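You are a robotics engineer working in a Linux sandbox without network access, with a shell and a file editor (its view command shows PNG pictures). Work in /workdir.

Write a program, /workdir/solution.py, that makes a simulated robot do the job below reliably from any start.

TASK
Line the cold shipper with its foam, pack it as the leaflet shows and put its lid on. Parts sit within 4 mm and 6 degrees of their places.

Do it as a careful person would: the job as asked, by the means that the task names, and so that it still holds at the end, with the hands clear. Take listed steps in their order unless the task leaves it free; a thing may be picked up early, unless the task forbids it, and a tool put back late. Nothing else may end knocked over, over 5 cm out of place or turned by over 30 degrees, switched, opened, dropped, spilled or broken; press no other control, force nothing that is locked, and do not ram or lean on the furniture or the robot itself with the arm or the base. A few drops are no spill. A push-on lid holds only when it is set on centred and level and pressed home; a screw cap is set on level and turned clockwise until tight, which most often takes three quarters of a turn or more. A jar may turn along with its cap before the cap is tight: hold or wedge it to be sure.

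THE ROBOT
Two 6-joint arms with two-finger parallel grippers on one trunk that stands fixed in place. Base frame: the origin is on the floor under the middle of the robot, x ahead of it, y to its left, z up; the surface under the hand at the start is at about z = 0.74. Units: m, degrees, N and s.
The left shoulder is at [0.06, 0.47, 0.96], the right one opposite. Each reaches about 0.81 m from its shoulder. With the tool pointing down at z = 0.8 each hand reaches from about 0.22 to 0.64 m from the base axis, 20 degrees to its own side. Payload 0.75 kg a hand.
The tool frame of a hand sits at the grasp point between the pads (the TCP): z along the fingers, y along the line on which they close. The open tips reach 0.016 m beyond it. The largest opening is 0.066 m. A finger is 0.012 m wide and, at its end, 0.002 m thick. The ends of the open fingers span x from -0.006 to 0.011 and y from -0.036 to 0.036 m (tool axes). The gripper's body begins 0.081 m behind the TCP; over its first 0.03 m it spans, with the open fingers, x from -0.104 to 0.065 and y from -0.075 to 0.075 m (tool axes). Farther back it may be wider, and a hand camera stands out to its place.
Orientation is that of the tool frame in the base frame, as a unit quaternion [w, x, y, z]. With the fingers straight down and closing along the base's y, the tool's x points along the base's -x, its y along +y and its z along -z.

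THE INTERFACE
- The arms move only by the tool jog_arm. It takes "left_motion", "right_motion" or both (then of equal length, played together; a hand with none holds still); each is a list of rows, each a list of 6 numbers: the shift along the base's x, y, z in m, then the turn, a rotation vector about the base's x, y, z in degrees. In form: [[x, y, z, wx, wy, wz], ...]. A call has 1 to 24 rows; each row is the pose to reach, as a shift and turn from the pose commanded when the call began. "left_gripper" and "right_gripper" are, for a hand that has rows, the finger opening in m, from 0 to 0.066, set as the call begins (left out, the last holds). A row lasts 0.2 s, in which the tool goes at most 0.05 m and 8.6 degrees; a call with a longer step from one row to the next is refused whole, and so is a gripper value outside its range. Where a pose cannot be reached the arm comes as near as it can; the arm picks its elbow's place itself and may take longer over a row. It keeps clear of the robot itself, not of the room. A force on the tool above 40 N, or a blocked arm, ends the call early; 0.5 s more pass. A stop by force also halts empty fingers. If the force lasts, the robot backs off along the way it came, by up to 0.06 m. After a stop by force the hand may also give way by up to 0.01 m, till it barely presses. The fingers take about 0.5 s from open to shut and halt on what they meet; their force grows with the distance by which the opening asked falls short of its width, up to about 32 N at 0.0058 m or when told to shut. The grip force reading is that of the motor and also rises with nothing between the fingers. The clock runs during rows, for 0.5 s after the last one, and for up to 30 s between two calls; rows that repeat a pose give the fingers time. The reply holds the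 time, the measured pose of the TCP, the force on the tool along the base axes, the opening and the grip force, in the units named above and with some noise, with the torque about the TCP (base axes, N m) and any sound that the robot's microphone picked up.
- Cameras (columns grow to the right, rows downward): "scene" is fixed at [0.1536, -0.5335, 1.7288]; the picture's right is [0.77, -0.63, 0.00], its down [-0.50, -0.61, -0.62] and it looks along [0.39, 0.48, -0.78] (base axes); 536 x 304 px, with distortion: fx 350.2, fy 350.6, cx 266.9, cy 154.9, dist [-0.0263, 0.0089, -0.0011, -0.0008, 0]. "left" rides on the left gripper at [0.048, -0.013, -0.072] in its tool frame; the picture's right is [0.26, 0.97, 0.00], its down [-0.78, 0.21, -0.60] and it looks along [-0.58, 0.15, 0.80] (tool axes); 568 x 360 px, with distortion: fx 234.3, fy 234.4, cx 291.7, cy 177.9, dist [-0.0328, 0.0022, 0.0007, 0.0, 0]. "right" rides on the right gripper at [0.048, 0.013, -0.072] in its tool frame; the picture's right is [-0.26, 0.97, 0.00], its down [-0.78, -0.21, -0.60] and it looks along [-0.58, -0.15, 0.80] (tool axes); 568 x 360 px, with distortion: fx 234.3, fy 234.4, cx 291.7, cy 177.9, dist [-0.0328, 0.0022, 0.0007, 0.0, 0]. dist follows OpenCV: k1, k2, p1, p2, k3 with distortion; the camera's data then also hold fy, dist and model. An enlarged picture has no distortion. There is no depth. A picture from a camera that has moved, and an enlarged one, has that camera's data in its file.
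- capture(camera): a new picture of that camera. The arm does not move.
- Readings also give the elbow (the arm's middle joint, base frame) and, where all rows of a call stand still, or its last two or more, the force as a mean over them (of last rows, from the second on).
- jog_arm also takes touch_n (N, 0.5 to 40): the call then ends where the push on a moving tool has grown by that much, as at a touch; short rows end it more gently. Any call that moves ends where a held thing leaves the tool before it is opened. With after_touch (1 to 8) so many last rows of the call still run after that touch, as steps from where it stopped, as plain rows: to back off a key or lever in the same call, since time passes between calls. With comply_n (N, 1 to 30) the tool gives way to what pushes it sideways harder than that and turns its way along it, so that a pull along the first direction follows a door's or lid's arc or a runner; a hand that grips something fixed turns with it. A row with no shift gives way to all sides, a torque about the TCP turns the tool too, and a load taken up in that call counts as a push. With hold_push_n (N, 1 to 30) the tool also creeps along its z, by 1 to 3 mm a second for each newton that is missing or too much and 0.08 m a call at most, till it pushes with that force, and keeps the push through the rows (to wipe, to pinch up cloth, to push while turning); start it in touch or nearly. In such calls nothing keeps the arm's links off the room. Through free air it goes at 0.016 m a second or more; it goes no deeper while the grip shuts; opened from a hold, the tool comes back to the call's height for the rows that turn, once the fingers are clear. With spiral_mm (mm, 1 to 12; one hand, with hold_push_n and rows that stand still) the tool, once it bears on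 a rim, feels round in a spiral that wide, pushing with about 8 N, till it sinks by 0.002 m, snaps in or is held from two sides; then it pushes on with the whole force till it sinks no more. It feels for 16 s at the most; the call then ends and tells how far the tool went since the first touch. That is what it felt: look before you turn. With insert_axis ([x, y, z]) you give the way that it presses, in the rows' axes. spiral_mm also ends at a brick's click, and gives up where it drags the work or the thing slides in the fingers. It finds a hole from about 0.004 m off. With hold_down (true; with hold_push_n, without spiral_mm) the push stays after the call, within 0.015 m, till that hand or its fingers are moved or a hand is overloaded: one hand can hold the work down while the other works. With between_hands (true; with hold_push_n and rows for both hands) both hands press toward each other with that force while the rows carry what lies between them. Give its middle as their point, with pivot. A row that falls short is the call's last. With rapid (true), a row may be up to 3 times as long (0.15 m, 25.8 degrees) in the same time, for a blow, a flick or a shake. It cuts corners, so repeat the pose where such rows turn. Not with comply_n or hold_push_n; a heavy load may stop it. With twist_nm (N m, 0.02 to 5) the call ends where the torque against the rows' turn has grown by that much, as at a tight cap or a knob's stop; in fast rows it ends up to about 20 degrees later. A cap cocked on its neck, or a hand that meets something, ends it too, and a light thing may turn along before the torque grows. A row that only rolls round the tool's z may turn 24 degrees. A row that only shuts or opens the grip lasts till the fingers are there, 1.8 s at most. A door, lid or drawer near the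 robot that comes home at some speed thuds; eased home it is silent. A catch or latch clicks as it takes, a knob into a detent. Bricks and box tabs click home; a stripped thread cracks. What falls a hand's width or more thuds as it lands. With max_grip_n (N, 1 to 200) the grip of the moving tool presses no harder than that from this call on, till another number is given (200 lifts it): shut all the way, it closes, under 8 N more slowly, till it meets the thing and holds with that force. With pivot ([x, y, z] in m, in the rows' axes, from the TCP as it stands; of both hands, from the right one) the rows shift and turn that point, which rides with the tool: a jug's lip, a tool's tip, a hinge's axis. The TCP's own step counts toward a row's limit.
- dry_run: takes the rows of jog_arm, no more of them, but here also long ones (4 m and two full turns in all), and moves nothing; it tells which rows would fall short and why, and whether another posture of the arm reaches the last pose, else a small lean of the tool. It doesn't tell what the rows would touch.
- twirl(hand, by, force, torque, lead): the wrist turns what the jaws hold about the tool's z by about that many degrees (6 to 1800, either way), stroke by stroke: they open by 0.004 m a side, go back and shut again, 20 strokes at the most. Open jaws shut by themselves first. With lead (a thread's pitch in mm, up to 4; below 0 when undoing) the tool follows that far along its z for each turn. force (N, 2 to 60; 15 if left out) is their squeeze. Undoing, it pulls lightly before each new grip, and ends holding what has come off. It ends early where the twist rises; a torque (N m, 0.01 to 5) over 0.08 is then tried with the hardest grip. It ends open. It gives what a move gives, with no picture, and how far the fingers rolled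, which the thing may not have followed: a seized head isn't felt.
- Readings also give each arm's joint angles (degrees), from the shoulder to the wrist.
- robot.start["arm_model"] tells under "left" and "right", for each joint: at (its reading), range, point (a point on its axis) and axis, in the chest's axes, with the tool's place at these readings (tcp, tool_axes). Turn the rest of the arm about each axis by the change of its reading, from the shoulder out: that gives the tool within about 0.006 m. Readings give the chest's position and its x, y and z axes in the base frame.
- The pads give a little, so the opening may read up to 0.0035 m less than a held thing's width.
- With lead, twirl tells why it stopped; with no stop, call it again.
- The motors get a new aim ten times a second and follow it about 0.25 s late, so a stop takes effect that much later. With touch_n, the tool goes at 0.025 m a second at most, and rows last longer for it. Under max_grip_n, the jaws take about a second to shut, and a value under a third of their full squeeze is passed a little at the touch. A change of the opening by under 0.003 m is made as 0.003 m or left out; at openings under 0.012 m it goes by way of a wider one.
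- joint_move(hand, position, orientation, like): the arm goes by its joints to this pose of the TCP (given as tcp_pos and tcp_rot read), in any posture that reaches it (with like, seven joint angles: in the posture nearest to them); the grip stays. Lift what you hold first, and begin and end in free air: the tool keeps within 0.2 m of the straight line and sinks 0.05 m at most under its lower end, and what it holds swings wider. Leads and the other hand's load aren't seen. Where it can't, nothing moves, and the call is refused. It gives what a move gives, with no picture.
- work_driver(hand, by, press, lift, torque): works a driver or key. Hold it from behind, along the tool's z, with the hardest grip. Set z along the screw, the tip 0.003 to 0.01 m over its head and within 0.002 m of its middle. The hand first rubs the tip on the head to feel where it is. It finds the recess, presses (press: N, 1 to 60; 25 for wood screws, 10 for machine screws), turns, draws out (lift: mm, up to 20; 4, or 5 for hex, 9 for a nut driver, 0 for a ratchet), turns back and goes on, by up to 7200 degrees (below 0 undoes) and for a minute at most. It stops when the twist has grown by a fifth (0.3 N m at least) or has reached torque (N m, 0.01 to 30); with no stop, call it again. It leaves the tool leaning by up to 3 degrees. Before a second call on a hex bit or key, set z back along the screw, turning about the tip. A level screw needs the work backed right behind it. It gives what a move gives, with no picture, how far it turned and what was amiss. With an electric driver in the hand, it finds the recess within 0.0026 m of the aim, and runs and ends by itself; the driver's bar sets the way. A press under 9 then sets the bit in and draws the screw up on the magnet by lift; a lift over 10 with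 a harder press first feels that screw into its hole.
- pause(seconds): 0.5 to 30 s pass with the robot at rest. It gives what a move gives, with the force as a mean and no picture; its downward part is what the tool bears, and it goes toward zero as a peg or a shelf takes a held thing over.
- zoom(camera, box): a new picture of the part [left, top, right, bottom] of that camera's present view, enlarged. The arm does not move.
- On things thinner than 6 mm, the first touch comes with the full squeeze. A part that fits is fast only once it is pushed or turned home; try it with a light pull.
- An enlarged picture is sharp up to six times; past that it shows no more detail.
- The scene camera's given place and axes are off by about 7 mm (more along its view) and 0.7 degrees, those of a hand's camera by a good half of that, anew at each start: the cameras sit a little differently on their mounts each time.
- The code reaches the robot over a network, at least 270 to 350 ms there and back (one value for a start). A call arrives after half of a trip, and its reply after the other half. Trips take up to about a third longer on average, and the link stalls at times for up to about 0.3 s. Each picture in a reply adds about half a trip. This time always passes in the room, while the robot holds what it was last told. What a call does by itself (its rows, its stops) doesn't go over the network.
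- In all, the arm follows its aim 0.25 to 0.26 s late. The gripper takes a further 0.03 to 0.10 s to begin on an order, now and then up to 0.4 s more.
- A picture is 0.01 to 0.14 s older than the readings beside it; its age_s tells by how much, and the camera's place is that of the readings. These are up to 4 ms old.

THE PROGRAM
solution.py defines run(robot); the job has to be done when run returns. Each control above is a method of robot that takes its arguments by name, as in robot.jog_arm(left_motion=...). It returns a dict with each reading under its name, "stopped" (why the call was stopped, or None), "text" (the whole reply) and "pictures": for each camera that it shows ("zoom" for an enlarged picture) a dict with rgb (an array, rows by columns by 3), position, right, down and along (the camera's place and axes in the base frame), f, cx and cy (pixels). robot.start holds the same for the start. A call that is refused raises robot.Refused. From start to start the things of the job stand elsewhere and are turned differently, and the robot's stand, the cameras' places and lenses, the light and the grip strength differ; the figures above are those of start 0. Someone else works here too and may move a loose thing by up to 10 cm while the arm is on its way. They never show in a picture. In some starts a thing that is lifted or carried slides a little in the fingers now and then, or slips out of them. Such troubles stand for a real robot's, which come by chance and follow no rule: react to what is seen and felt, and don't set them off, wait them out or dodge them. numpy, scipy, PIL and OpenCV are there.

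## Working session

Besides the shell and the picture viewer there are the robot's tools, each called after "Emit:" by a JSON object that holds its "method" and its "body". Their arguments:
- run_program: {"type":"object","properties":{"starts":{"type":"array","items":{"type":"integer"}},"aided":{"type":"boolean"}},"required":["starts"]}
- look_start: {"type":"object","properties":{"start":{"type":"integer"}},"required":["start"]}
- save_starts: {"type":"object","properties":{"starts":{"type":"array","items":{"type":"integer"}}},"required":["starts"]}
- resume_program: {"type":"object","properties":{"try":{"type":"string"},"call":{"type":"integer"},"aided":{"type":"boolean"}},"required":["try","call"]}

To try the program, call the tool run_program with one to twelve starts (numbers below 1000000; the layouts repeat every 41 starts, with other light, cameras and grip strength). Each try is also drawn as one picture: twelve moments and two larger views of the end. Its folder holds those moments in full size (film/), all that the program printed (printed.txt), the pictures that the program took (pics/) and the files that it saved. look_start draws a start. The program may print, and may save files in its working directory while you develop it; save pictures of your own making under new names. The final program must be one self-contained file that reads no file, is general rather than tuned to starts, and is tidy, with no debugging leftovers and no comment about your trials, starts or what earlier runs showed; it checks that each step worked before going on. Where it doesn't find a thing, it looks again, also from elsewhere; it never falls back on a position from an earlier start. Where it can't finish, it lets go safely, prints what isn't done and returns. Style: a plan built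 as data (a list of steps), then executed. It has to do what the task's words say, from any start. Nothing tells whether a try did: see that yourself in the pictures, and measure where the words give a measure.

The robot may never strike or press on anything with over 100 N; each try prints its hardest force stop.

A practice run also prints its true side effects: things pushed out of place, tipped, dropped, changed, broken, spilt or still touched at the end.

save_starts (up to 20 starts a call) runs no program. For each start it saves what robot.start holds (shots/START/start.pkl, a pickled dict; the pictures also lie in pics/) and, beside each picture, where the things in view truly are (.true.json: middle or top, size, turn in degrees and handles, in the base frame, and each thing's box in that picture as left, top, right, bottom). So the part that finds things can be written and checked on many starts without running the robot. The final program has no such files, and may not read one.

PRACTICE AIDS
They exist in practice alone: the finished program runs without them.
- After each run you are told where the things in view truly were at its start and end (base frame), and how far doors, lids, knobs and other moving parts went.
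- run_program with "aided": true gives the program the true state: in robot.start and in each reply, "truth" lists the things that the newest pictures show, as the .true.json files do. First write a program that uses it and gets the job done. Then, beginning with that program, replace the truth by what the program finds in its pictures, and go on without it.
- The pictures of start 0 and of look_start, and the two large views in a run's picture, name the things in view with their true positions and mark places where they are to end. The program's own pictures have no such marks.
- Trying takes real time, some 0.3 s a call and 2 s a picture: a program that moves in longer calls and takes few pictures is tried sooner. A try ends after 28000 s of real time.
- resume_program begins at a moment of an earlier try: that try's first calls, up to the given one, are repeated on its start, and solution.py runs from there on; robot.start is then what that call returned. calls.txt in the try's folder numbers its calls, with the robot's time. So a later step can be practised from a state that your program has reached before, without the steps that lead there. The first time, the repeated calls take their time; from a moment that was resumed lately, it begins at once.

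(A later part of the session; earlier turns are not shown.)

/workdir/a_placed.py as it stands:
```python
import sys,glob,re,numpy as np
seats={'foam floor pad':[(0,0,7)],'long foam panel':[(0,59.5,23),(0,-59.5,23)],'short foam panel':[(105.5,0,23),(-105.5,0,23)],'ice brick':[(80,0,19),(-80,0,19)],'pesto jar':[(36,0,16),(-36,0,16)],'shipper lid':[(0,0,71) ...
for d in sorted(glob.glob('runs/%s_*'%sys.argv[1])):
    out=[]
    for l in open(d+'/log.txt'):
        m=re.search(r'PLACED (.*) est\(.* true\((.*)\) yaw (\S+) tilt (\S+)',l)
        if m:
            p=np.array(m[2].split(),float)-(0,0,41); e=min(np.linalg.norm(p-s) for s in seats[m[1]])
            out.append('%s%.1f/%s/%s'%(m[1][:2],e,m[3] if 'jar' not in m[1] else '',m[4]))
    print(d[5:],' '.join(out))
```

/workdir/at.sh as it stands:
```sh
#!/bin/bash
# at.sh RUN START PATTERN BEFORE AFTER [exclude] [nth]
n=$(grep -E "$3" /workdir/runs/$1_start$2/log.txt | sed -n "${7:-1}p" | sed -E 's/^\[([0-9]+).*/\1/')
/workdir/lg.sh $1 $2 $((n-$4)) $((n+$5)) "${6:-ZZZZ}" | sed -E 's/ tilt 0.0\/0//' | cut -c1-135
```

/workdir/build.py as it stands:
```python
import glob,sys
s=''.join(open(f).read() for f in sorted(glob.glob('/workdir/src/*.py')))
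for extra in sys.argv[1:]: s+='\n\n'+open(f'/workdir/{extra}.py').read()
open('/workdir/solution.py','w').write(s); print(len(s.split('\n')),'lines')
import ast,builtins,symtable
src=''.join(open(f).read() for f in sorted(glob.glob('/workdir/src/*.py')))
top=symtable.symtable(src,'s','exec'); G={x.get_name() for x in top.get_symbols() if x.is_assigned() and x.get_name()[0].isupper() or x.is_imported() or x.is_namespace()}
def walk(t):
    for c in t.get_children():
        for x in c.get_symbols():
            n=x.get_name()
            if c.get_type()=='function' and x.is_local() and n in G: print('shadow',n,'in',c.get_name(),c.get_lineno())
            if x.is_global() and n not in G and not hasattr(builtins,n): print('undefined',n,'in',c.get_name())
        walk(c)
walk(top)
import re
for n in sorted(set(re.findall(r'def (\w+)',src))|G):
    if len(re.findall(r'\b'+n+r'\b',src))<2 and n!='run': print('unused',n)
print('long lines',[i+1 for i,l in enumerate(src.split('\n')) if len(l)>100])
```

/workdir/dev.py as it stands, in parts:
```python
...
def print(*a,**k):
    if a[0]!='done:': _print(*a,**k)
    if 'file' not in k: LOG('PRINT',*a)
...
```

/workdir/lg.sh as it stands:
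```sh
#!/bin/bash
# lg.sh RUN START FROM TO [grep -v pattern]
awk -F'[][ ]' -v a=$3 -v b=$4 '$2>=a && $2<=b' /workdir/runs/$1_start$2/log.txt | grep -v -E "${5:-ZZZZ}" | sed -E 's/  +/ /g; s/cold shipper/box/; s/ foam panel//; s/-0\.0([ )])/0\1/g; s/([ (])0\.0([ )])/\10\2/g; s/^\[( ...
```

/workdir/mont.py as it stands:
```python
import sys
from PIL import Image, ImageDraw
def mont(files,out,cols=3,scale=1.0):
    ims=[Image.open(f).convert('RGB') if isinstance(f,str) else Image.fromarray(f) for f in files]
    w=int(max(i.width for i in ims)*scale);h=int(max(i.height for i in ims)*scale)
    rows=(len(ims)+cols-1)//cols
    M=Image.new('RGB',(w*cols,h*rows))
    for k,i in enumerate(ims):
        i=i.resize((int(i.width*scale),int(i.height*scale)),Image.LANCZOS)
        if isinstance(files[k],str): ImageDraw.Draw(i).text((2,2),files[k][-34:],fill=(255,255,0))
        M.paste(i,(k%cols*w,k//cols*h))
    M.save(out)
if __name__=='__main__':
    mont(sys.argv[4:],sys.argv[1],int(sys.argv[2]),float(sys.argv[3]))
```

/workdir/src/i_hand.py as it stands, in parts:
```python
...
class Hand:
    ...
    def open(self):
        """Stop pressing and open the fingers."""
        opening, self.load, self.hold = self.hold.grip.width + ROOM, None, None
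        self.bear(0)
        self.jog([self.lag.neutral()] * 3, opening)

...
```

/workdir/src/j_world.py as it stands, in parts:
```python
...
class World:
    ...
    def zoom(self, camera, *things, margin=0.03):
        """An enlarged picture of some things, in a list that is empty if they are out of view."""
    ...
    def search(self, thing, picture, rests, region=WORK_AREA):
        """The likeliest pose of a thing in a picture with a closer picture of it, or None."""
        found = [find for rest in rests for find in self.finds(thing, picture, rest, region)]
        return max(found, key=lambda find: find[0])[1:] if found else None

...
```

```bash
cd /workdir && grep -h "PLACED pe\|PLACED ic\|PLACED fo" runs/025_start4/log.txt runs/025_start28/log.txt; ./at.sh 025 4 "PLACED pe" 32 0 "mem\|fit" 2 | cut -c1-170; ./at.sh 025 28 "PLACED pe" 24 0 "mem\|fit" 1 | cut -c1-170
```

```text
[72 138] PLACED foam floor pad est(-0.4 -0.6 48.0) yaw -0.1 tilt 0.4 true(0.0 0.0 48.0) yaw -1 tilt 0
[293 498] PLACED ice brick est(78.6 -1.2 60.4) yaw -0.0 tilt 0.3 true(79.5 -2.1 60.0) yaw 0 tilt 0
[361 617] PLACED ice brick est(-80.4 -1.3 60.1) yaw 0.5 tilt 0.5 true(-80.2 -1.0 60.0) yaw 0 tilt 0
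[427 736] PLACED pesto jar est(35.0 -1.2 56.6) yaw 15.0 tilt 1.1 true(34.3 -2.0 57.0) yaw 26 tilt 0
[498 857] PLACED pesto jar est(-37.7 -1.2 56.2) yaw 30.1 tilt 0.5 true(-37.9 -2.3 57.0) yaw -16 tilt 0
[76 137] PLACED foam floor pad est(0.9 -0.0 48.1) yaw -0.0 tilt 0.4 true(0.0 0.0 48.0) yaw 0 tilt 0
[313 490] PLACED ice brick est(80.9 -1.4 59.7) yaw 0.0 tilt 0.4 true(81.4 -2.3 60.0) yaw 0 tilt 0
[377 602] PLACED ice brick est(-79.3 -0.2 60.2) yaw -0.4 tilt 0.0 true(-79.2 0.5 60.0) yaw -1 tilt 0
[472 776] PLACED pesto jar est(37.7 -2.0 55.9) yaw -0.1 tilt 0.8 true(38.3 -2.3 57.0) yaw -44 tilt 0
[572 950] PLACED pesto jar est(-34.8 -0.5 56.1) yaw 30.0 tilt 0.9 true(-34.7 -0.4 57.0) yaw 33 tilt 0
466 glide l (307 -35 852) by (-2 0 -27) miss (0.6 1.2 -1.6 0 0.1 -0.1) F (1 -2 3) w66.0
467 glide l (307 -35 842) by (1 1 -12) miss (0.6 1.0 -0.9 0.1 0.2 0.3) F (0 -1 3) w66.0
468 glide l (307 -35 816) by (1 1 -27) miss (-0.3 0.7 -0.8 0 0.2 0.2) F (1 -1 3) w66.0
469 fit pesto jar [l232] q0.97 w0.96 s42 z0.9 d(0.2 -0.2 0 0 0 -0.2) err(1.1 -1.7 -0.4) yaw 0
471 glide l (307 -35 841) by (0 0 25) miss (-0.1 0.2 0.5 -0.1 -0.1 0) F (-0 -1 -7) w51.9
472 glide l (307 -36 952) by (0 0 111) miss (-1.5 -0.5 1.7 0.1 0.2 0) F (-8 16 -6) w51.9
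474 glide l (379 125 952) by (70 160 2) miss (-0.6 -0.7 -0.1 0.1 -0.1 -0.2) F (8 -10 -1) w51.9
475 glide r (250 -150 1000) by (-80 160 0) miss (-0.3 -0.1 0.1 -0.2 -0.5 -0.4) F (-3 -7 -2) w66.0
478 fit box [l233, s234, r235] q0.89 w0.85 s90 z3.7 d(0.3 -0.6 0 0 0 0) err(1.6 -0.7 0) yaw -0.4
478 mem co:92/154 fo:82/67 ic:84/14 ic:100/1 pe:78/48 lo:83/43 lo:98/54 sh:99/24 sh:88/9
478 fit pesto jar [l233, s234, r235] q0.86 w0.82 s75 z2.1 d(-0.5 0.2 0.8 0 0.5 -0.2) err(0.8 -0.3 -0.9) yaw 0 tilt 0.3/1
478 REL est(-36.7 0.3 176.1) yaw 30.0 tilt 0.3 true(-37.1 -0.2 177.0) yaw -17 tilt 1
479 glide l (379 125 936) by (1 -0 -16) miss (-0.2 -0.1 -0.1 0 0.1 0) F (-0 -1 1) w51.9
482 fit box [l236, s237, r238] q0.89 w0.86 s88 z3.6 d(-0.3 -0.5 0 0 0 -0.1) err(2.1 -1.2 0) yaw -0.5
482 mem co:91/160 fo:83/58 ic:85/14 ic:100/1 pe:82/46 lo:82/42 lo:96/56 sh:98/24 sh:87/11
482 fit pesto jar [l236, s237, r238] q0.86 w0.84 s75 z1.4 d(0.2 0 -0.2 0 -0.1 -0.1) err(1.5 -0.7 -0.2) yaw 0 tilt 0.1/1
482 REL est(-36.6 -1.0 159.8) yaw 30.0 tilt 0.1 true(-37.0 -1.2 160.0) yaw -17 tilt 1
483 glide l (379 125 933) by (0 -0 -3) miss (-0.4 0 0.3 0 0.2 -0.1) F (-1 0 1) w51.9
484 glide l (379 125 913) by (-0 0 -20) miss (-0.5 -0.1 -0.2 -0.2 0 -0.1) F (0 -1 2) w51.9
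485 glide l (379 125 850) by (-1 -0 -63) miss (-0.3 0 0.3 -0.2 0 0.1) F (1 -0 1) w51.9
488 fit box [l239, s240, r241] q0.90 w0.88 s88 z2.2 d(0.2 -0.4 0 0 0 0) err(2.5 -1.0 0) yaw -0.5
488 mem co:91/174 fo:84/56 ic:85/19 ic:99/24 pe:79/51 lo:81/39 lo:95/57 sh:99/21 sh:90/42
488 fit pesto jar [l239, s240, r241] q0.83 w0.78 s65 z1.6 d(-0.6 0.1 0.3 -0.1 0.4 -0.3) err(1.7 -0.4 -0.9) yaw 0 tilt 0.7/1
488 REL est(-36.6 0.3 74.1) yaw 29.6 tilt 0.7 true(-37.1 -0.2 75.0) yaw -17 tilt 1
489 glide l (379 125 847) by (1 -0 -3) miss (-0.3 0.1 0.8 0.1 0 0) F (1 -2 2) w51.9
490 glide l (379 125 830) by (-0 0 -16) miss (-0.7 0.4 -1.9 0 -0.1 -0.3) F (2 -1 5) w51.9
493 fit box [l242, s243, r244] q0.88 w0.86 s84 z2.3 d(0.2 -0.2 0 0 0 0) err(2.7 -0.8 0) yaw -0.5
493 mem co:91/174 fo:71/58 ic:77/13 ic:98/46 pe:75/48 lo:80/32 lo:96/48 sh:99/15 sh:88/40
493 fit pesto jar [l242, s243, r244] q0.57 w0.50 s38 z1.5 d(0.3 -0.4 -0.1 -0.3 -0.1 -0.2) err(1.2 -0.7 0.2) yaw 0 tilt 0.6/0
493 fit pesto jar [l242, s243, r244] q0.56 w0.51 s38 z1.1 d(0.2 -1.2 -0.2 -1.0 0.2 -0.9) err(0.9 -0.9 0.1) yaw 0 tilt 1.3/0
493 REL est(-38.0 -1.2 56.2) yaw 30.1 tilt 0.6 true(-37.9 -2.3 56.0) yaw -16 tilt 0
495 glide l (380 125 894) by (0 0 63) miss (0.1 -0.4 0.3 -0.3 -0.3 0) F (-0 0 -5) w66.0
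498 fit box [l245, s246, r247] q0.88 w0.86 s89 z1.6 d(-0.1 -0.1 0 0.0 0 0) err(2.8 -0.8 0) yaw -0.6
498 mem co:90/175 fo:79/70 ic:86/23 ic:98/45 pe:79/73 pe:80/59 lo:81/46 lo:96/80 sh:93/30 sh:92/40
498 PLACED pesto jar est(-37.7 -1.2 56.2) yaw 30.1 tilt 0.5 true(-37.9 -2.3 57.0) yaw -16 tilt 0
498 GRASP shipper lid right (0.681 -0.212 0.800) head 93 lean 26 w17
448 fit pesto jar [l219] q0.90 w0.86 s38 z1.4 d(0 0.3 0 0 0.0 -0.1) err(5.4 1.4 -0.4) yaw 0
450 glide l (322 -53 841) by (0 0 25) miss (0.1 -0.4 0.6 -0.1 0.1 0.2) F (1 1 -6) w52.2
451 glide l (322 -52 950) by (0 0 110) miss (-0.5 -0.9 4.2 -0.2 0 -0.4) F (-5 8 -4) w52.2
453 glide l (445 76 950) by (122 127 4) miss (0.4 -0.3 0.5 0.1 -0.2 0.1) F (-6 6 -3) w52.2
454 glide r (290 -190 1000) by (-79 157 1) miss (-0.6 2.5 -0.2 0.6 -0.3 0) F (-4 -5 -2) w66.0
456 fit box [l220, r221] q0.90 w0.89 s57 z4.2 d(-1.5 -0.9 0 0.0 0 0) err(4.5 1.0 0) yaw -0.3
456 mem co:94/54 fo:76/32 ic:98/14 ic:100/3 lo:85/33 lo:90/37 sh:96/11
456 fit pesto jar [l220, r221] q0.93 w0.90 s83 z3.1 d(-0.3 1.4 0.6 0.7 0.4 -0.1) err(4.6 1.0 -2.2) yaw 0 tilt 1.2/1
456 REL est(38.1 2.2 172.8) yaw -0.2 tilt 1.2 true(38.0 1.7 175.0) yaw -44 tilt 1
457 glide l (443 74 934) by (-2 -2 -13) miss (0.6 0.7 -1.3 0.3 0.3 0) F (12 -13 -0) w52.2
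459 fit box [l222, r223] q0.92 w0.90 s57 z1.7 d(0 0.1 0 0 0 0) err(4.4 0.7 0) yaw -0.3
459 mem co:93/58 fo:84/31 ic:99/15 ic:81/5 lo:85/34 lo:90/37 sh:95/11
459 fit pesto jar [l222, r223] q0.93 w0.89 s83 z1.9 d(0.1 0 -0.1 0.1 -0.1 -0.1) err(4.4 1.7 -1.8) yaw 0 tilt 0.2/0
459 REL est(37.0 -1.2 161.2) yaw 0.1 tilt 0.2 true(37.3 -2.4 163.0) yaw -44 tilt 0
460 glide l (444 74 931) by (0 1 -4) miss (-0.2 -0.1 -0.3 0.3 0.1 0) F (0 -0 1) w52.2
461 glide l (444 74 911) by (-0 -0 -20) miss (-0.1 1.0 -0.8 0.2 0 -0.2) F (2 -1 2) w52.2
462 glide l (443 74 848) by (-0 1 -64) miss (1.0 0.8 -0.4 0.3 0 0) F (1 -1 2) w52.2
464 fit box [l224, r225] q0.87 w0.82 s51 z1.6 d(0.1 0.1 0 0.0 0 -0.1) err(4.7 0.7 0) yaw -0.3
464 mem co:90/77 fo:99/55 ic:91/15 ic:100/10 lo:75/26 lo:86/39 sh:59/39
464 fit pesto jar [l224, r225] q0.79 w0.61 s59 z1.2 d(0 0.1 -0.3 0.1 0 0.0) err(4.1 1.5 -1.0) yaw 0 tilt 0.5/0
464 fit pesto jar [l224, r225] q0.80 w0.63 s59 z1.0 d(0.1 0.1 -0.3 0.1 -0.1 0.1) err(4.1 1.5 -1.0) yaw 0 tilt 0.5/0
464 REL est(35.7 -1.5 74.0) yaw 0.2 tilt 0.5 true(36.3 -2.5 75.0) yaw -44 tilt 0
465 glide l (443 74 846) by (1 1 -3) miss (-0.1 -0.2 -1.0 0.1 -0.2 -0.3) F (0 -2 1) w52.2
466 glide l (443 74 829) by (-0 -0 -18) miss (-0.8 1.3 -1.0 0 0.5 0.1) F (5 -4 5) w52.2
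468 fit box [l226, r227] q0.83 w0.74 s49 z2.6 d(0.5 0 0 0 0 0) err(5.1 0.6 0) yaw -0.4
468 mem co:91/77 fo:66/57 ic:93/40 ic:100/10 lo:73/15 lo:85/34 sh:72/36
468 fit pesto jar [l226, r227] q0.70 w0.51 s37 z1.2 d(-0.1 0.3 0.4 0.4 0.1 0) err(4.6 1.2 -0.2) yaw 0 tilt 0.1/0
468 fit pesto jar [l226, r227] q0.71 w0.52 s37 z0.7 d(-0.3 0.4 0.4 0.5 0.4 -0.2) err(4.5 1.1 -0.2) yaw 0 tilt 0.4/0
468 REL est(37.7 -1.6 55.8) yaw -0.1 tilt 0.1 true(38.3 -2.3 56.0) yaw -44 tilt 0
470 glide l (444 74 895) by (0 0 65) miss (-0.5 -0.3 -0.3 -0.1 0 -0.1) F (-0 0 -4) w66.0
472 fit box [l228, r229] q0.91 w0.88 s57 z1.8 d(0.1 0.5 0 0 0.0 0.1) err(5.3 1.2 0) yaw -0.3
472 mem co:89/77 fo:95/39 ic:99/51 ic:100/10 pe:81/72 lo:84/47 lo:87/46 sh:81/42
472 PLACED pesto jar est(37.7 -2.0 55.9) yaw -0.1 tilt 0.8 true(38.3 -2.3 57.0) yaw -44 tilt 0
472 GRASP pesto jar right (0.415 -0.079 0.772) head -94 lean 42 w54
```

```bash
cd /workdir && for r in 017 019 020 021 025; do python3 a_placed.py $r; done | python3 -c "
import sys,re,collections,numpy as np
D=collections.defaultdict(list)
for l in sys.stdin:
    w=l.split()
    for i,x in enumerate(w[1:]):
        k=x[:2]
        if k=='sh' and any(y.startswith('pe') for y in w[1:i+1]): k='lid'
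        D[k].append(float(x[2:].split('/')[0]))
for k,v in D.items(): print(k,len(v),np.mean(v).round(1),sorted(v)[-8:])
"
```

```text
fo 46 0.6 [1.0, 1.4, 1.4, 1.4, 1.4, 1.4, 1.4, 1.4]
lo 98 1.1 [1.8, 1.8, 1.9, 2.0, 2.0, 2.1, 2.2, 2.3]
sh 97 1.5 [2.2, 2.3, 2.4, 2.5, 2.5, 2.6, 2.9, 25.6]
ic 92 1.8 [2.7, 3.0, 3.0, 3.1, 3.2, 3.3, 3.6, 34.5]
pe 84 1.4 [2.4, 2.5, 2.6, 2.6, 3.0, 3.1, 3.3, 3.9]
lid 50 1.6 [4.0, 4.0, 4.1, 4.1, 4.1, 4.1, 4.2, 4.2]
```

```bash
cd /workdir && cat > a_big.py <<'E'
import sys,glob,re,numpy as np
seats={'foam floor pad':[(0,0,7)],'long foam panel':[(0,59.5,23),(0,-59.5,23)],'short foam panel':[(105.5,0,23),(-105.5,0,23)],'ice brick':[(80,0,19),(-80,0,19)],'pesto jar':[(36,0,16),(-36,0,16)],'shipper lid':[(0,0,71)]}
A={k:[] for k in seats}
for r in sys.argv[1:]:
  for d in sorted(glob.glob('runs/%s_*'%r)):
    for l in open(d+'/log.txt'):
        m=re.search(r'PLACED (.*) est\((.*?)\).* true\((.*)\) yaw (\S+) tilt (\S+)',l)
        if m:
            p=np.array(m[3].split(),float)-(0,0,41); q=np.array(m[2].split(),float)-(0,0,41); s=min(seats[m[1]],key=lambda s:np.linalg.norm(p-s))
            if 'pad' in m[1]: pad=p-s; padq=q-s
            sg=np.array([np.sign(s[0]) or 1,np.sign(s[1]) or 1,1])
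            if np.linalg.norm(p-s)<8: A[m[1]].append((p-s)*sg)
            if np.linalg.norm(p-s)>2.65: print(d[5:],l.split()[0],m[1],s,'true',(p-s).round(1),'est',(q-s).round(1),'pad',pad.round(1),padq.round(1))
for k,v in A.items(): print(k,np.mean(v,0).round(2),np.std(v,0).round(2),np.min(v,0).round(1),np.max(v,0).round(1))
E
python3 a_big.py 019 020 021 025
```

```text
019_start12 [344 ice brick (80, 0, 19) true [1. 3. 0.] est [-1.1  1.2  1.6] pad [0. 0. 0.] [-13.7   4.8  59.3]
019_start16 [253 short foam panel (105.5, 0, 23) true [-25.1   0.4  -5. ] est [-5.4 -1.2  0.5] pad [ 1.1 -0.9  0. ] [-0.7  3.2 62.9]
020_start0 [347 ice brick (-80, 0, 19) true [-1.2 -2.9  0. ] est [ 0.2 -1.2  1. ] pad [-1.  -0.1  0. ] [-1.1 -0.7  0.1]
020_start16 [265 ice brick (80, 0, 19) true [ 0.7 -2.6  0. ] est [-0.1 -2.3 -0.5] pad [ 0.1 -1.   0. ] [-0.9 -0.5  0. ]
020_start17 [293 ice brick (-80, 0, 19) true [-0.5 -3.3  0. ] est [-1.2 -2.1 -0.1] pad [-0.2 -1.   0. ] [-0. -1.  0.]
020_start6 [287 ice brick (-80, 0, 19) true [0.7 2.9 0. ] est [ 0.6  1.6 -0.2] pad [ 0.1 -1.   0. ] [ 0.5 -0.6 -0.1]
021_start22 [454 shipper lid (0, 0, 71) true [ 0. -3.  0.] est [-0.6  0.9  2.9] pad [ 0. -1.  0.] [-0.4 -0.3 -0.2]
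025_start28 [313 ice brick (80, 0, 19) true [ 1.4 -2.3  0. ] est [ 0.9 -1.4 -0.3] pad [0. 0. 0.] [ 0.9 -0.   0.1]
025_start28 [472 pesto jar (36, 0, 16) true [ 2.3 -2.3  0. ] est [ 1.7 -2.  -1.1] pad [0. 0. 0.] [ 0.9 -0.   0.1]
025_start4 [498 pesto jar (-36, 0, 16) true [-1.9 -2.3  0. ] est [-1.7 -1.2 -0.8] pad [0. 0. 0.] [-0.4 -0.6  0. ]
025_start5 [577 shipper lid (0, 0, 71) true [2.1 1.9 0. ] est [-0.   1.1  2.2] pad [-0. -1.  0.] [-0.5 -0.2  0.1]
foam floor pad [-0.11 -0.06  0.  ] [0.52 0.69 0.  ] [-1.  -1.1  0. ] [1.1 1.3 0. ]
long foam panel [0.32 0.08 0.  ] [0.8  0.71 0.  ] [-2.1 -1.9  0. ] [1.7 1.6 0. ]
short foam panel [ 0.05 -0.23  0.  ] [0.75 1.03 0.  ] [-1.5 -2.3  0. ] [1.6 2.6 0. ]
ice brick [ 0.16 -0.23  0.  ] [0.86 1.37 0.  ] [-1.9 -3.3  0. ] [1.6 3.  0. ]
pesto jar [0.08 0.09 0.  ] [1.09 1.05 0.  ] [-2.2 -2.3  0. ] [2.5 2.  0. ]
shipper lid [ 0.18 -0.03  0.  ] [0.76 1.01 0.  ] [-1.9 -3.   0. ] [2.1 2.  0. ]
```

```bash
cd /workdir && for f in runs/0{1[0-9],20,25}_*/log.txt; do awk -v f=$f '/GRASP/{g=$0} /PRINT trouble.*(left the tool|has left the fingers)/{print f, g}' $f; done | cut -c1-140; grep -h "PRINT trouble" runs/025_*/log.txt | cut -c1-120
```

```text
runs/017_start5/log.txt [231 384] GRASP ice brick left (0.380 -0.080 0.833) head -75 lean 20 w17
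runs/019_start7/log.txt [408 673] GRASP pesto jar right (0.374 -0.378 0.816) head -9 lean 0 w54
runs/020_start19/log.txt [174 289] GRASP short foam panel left (0.530 0.495 0.834) head 90 lean 30 w18
runs/025_start15/log.txt [352 584] GRASP pesto jar right (0.415 -0.314 0.816) head -12 lean 0 w54
runs/025_start28/log.txt [377 602] GRASP pesto jar left (0.339 -0.083 0.816) head -63 lean 10 w54
[33 61] PRINT trouble: the cold shipper has been moved
[368 612] PRINT trouble: stopped in row 6 (right hand): the held thing left the tool; the commanded pose is now the meas
[342 539] PRINT trouble: the pesto jar has been moved
[380 626] PRINT trouble: the pesto jar has been moved
[83 147] PRINT trouble: the pesto jar has been moved
[395 638] PRINT trouble: stopped in row 16 (left hand): the held thing left the tool; the commanded pose is now the meas
[513 854] PRINT trouble: the pesto jar has been moved
[41 95] PRINT trouble: the foam floor pad has been moved
```

```bash
cd /workdir && ls shots/0 shots/0/pics; python3 -c "
import json,glob
for t in json.load(open(glob.glob('shots/0/pics/*scene.true.json')[0])): print(t)" | cut -c1-330
```

```text
shots/0:
pics
start.pkl

shots/0/pics:
000_left.json
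000_left.png
000_left.true.json
000_right.json
000_right.png
000_right.true.json
000_scene.json
000_scene.png
000_scene.true.json
time_s
things
```

View /workdir/start0/pics/000_scene.png

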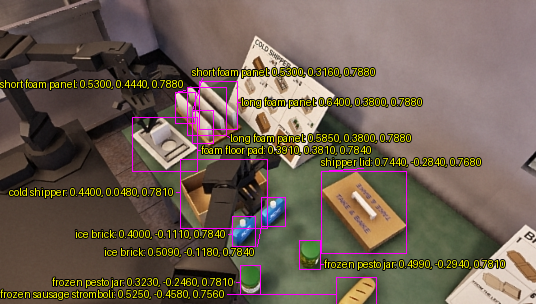

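```bash
cd /workdir && ls runs | head -8; ls runs/001*/pics | head -20; ls *.png *.jpg 2>/dev/null | head -40; python3 -c "
import json,glob
for t in json.load(open(glob.glob('shots/0/pics/*scene.true.json')[0]))['things']: print(t)" | cut -c1-260 | head -14
```

```text
003_start0
004_start0
005_start0
006_start1
007_start0
008_start7
009_start0
009_start1
fric.png
m.png
{'name': 'cold shipper', 'centre': [0.44, 0.048, 0.781], 'size': [0.237, 0.145, 0.082], 'yaw': -7.0, 'tilt': 0, 'foot_top_z': [0.74, 0.822], 'box': [180, 159, 267, 228]}
{'name': 'foam floor pad', 'centre': [0.391, 0.381, 0.784], 'size': [0.229, 0.137, 0.088], 'yaw': -84.0, 'tilt': 0, 'foot_top_z': [0.74, 0.828], 'box': [132, 117, 197, 171]}
{'name': 'long foam panel', 'centre': [0.64, 0.38, 0.788], 'size': [0.229, 0.018, 0.096], 'yaw': -90.0, 'tilt': 0, 'foot_top_z': [0.74, 0.836], 'box': [199, 81, 237, 129]}
{'name': 'short foam panel', 'centre': [0.53, 0.444, 0.788], 'size': [0.099, 0.018, 0.096], 'yaw': -90.0, 'tilt': 0, 'foot_top_z': [0.74, 0.836], 'box': [175, 92, 195, 123]}
{'name': 'ice brick', 'centre': [0.509, -0.118, 0.784], 'size': [0.022, 0.084, 0.089], 'yaw': -85.0, 'tilt': 0, 'foot_top_z': [0.74, 0.829], 'box': [261, 197, 285, 226]}
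{'name': 'frozen pesto jar', 'centre': [0.499, -0.294, 0.781], 'size': [0.054, 0.054, 0.082], 'yaw': 72.0, 'tilt': 0, 'foot_top_z': [0.74, 0.822], 'box': [299, 240, 320, 269]}
{'name': 'long foam panel', 'centre': [0.585, 0.38, 0.788], 'size': [0.229, 0.018, 0.096], 'yaw': -90.0, 'tilt': 0, 'foot_top_z': [0.74, 0.836], 'box': [187, 87, 226, 135]}
{'name': 'short foam panel', 'centre': [0.53, 0.316, 0.788], 'size': [0.099, 0.018, 0.096], 'yaw': -90.0, 'tilt': 0, 'foot_top_z': [0.74, 0.836], 'box': [192, 110, 213, 143]}
{'name': 'ice brick', 'centre': [0.4, -0.111, 0.784], 'size': [0.022, 0.084, 0.089], 'yaw': -76.0, 'tilt': 0, 'foot_top_z': [0.74, 0.829], 'box': [232, 216, 255, 246]}
{'name': 'frozen pesto jar', 'centre': [0.323, -0.246, 0.781], 'size': [0.054, 0.054, 0.082], 'yaw': -32.0, 'tilt': 0, 'foot_top_z': [0.74, 0.822], 'box': [240, 265, 260, 294]}
{'name': 'shipper lid', 'centre': [0.744, -0.284, 0.768], 'size': [0.239, 0.147, 0.056], 'yaw': -98.0, 'tilt': 0, 'foot_top_z': [0.74, 0.796], 'box': [321, 171, 406, 253]}
{'name': 'frozen sausage stromboli', 'centre': [0.525, -0.458, 0.756], 'size': [0.046, 0.14, 0.032], 'yaw': -87.0, 'tilt': 0, 'foot_top_z': [0.74, 0.772], 'box': [336, 277, 376, 312]}ls: cannot access 'runs/001*/pics': No such file or directory
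```

```bash
cd /workdir && cat > solution.py <<'E'
import numpy as np, cv2
def run(robot):
    p=robot.start["pictures"]["scene"]
    L=[t for t in robot.start["truth"] if t["name"]=="long foam panel"]
    c=max(L,key=lambda t:t["centre"][0])["centre"]
    m=np.array([c[0]+0.202,c[1]-0.2,0.873])
    P=m+np.array([(a,b,z) for a,z in((-.05,-.13),(.05,.13)) for b in(-.2,.2)])-p["position"]
    u=np.c_[P@p["right"],P@p["down"]]/(P@p["along"])[:,None]*p["f"]+(p["cx"],p["cy"])
    box=np.clip(np.r_[u.min(0),u.max(0)],0,[535,303,535,303]).astype(int).tolist()
    z=robot.zoom(camera="scene",box=box)["pictures"]["zoom"]
    cv2.imwrite("leaf.png",np.array(z["rgb"],np.uint8)[...,::-1])
E
```

```text
(no output)
```

Emit:
{"method": "run_program", "body": {"starts": [3,24], "aided": true}}

```text
start 3: the program ran to its end; ended at 1 s after 1 calls; force stops 0; side effects: none; picture: runs/026_start3/film.png
truly, at the start (base frame, m): cold shipper middle [0.411, 0.14, 0.781], turned 164.0 degrees; foam floor pad middle [0.332, 0.392, 0.784], turned -88.0 degrees; long foam panel middle [0.59, 0.38, 0.788], turned -90.0 degrees; short foam panel middle [0.48, 0.444, 0.788], turned -90.0 degrees; ice brick middle [0.348, -0.061, 0.784], turned -97.0 degrees; frozen pesto jar middle [0.407, -0.272, 0.781], turned -75.0 degrees; long foam panel middle [0.535, 0.38, 0.788], turned -90.0 degrees; short foam panel middle [0.48, 0.316, 0.788], turned -90.0 degrees; ice brick middle [0.385, -0.15, 0.784], turned -108.0 degrees; frozen pesto jar middle [0.309, -0.264, 0.781], turned 174.0 degrees; shipper lid middle [0.545, -0.145, 0.768], turned -89.0 degrees
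truly, at the end (base frame, m): cold shipper middle [0.411, 0.14, 0.781], turned 164.0 degrees; foam floor pad middle [0.332, 0.392, 0.784], turned -88.0 degrees; long foam panel middle [0.59, 0.38, 0.788], turned -90.0 degrees; short foam panel middle [0.48, 0.444, 0.788], turned -90.0 degrees; ice brick middle [0.348, -0.061, 0.784], turned -97.0 degrees; frozen pesto jar middle [0.407, -0.272, 0.781], turned -75.0 degrees; long foam panel middle [0.535, 0.38, 0.788], turned -90.0 degrees; short foam panel middle [0.48, 0.316, 0.788], turned -90.0 degrees; ice brick middle [0.385, -0.15, 0.784], turned -108.0 degrees; frozen pesto jar middle [0.309, -0.264, 0.781], turned 174.0 degrees; shipper lid middle [0.545, -0.145, 0.768], turned -89.0 degrees

start 24: the program ran to its end; ended at 0 s after 1 calls; force stops 0; side effects: none; picture: runs/026_start24/film.png
truly, at the start (base frame, m): cold shipper middle [0.492, 0.079, 0.781], turned 9.0 degrees; foam floor pad middle [0.363, 0.325, 0.784], turned -92.0 degrees; long foam panel middle [0.59, 0.33, 0.788], turned -90.0 degrees; short foam panel middle [0.48, 0.394, 0.788], turned -90.0 degrees; ice brick middle [0.379, -0.113, 0.784], turned -81.0 degrees; frozen pesto jar middle [0.37, -0.327, 0.781], turned 106.0 degrees; long foam panel middle [0.535, 0.33, 0.788], turned -90.0 degrees; short foam panel middle [0.48, 0.266, 0.788], turned -90.0 degrees; ice brick middle [0.306, -0.174, 0.784], turned -78.0 degrees; frozen pesto jar middle [0.282, -0.457, 0.781], turned 81.0 degrees; shipper lid middle [0.591, -0.289, 0.768], turned -67.0 degrees; cold shipper leaflet middle [0.792, 0.131, 0.873], turned -87.0 degrees
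truly, at the end (base frame, m): cold shipper middle [0.492, 0.079, 0.781], turned 9.0 degrees; foam floor pad middle [0.363, 0.325, 0.784], turned -92.0 degrees; long foam panel middle [0.59, 0.33, 0.788], turned -90.0 degrees; short foam panel middle [0.48, 0.394, 0.788], turned -90.0 degrees; ice brick middle [0.379, -0.113, 0.784], turned -81.0 degrees; frozen pesto jar middle [0.37, -0.327, 0.781], turned 106.0 degrees; long foam panel middle [0.535, 0.33, 0.788], turned -90.0 degrees; short foam panel middle [0.48, 0.266, 0.788], turned -90.0 degrees; ice brick middle [0.306, -0.174, 0.784], turned -78.0 degrees; frozen pesto jar middle [0.282, -0.457, 0.781], turned 81.0 degrees; shipper lid middle [0.591, -0.289, 0.768], turned -67.0 degrees; cold shipper leaflet middle [0.792, 0.131, 0.873], turned -87.0 degrees
```

```bash
cd /workdir && python3 build.py && python3 mont.py m.png 2 1.5 runs/026_start3/leaf.png runs/026_start24/leaf.png
```

```text
1993 lines
long lines []
```

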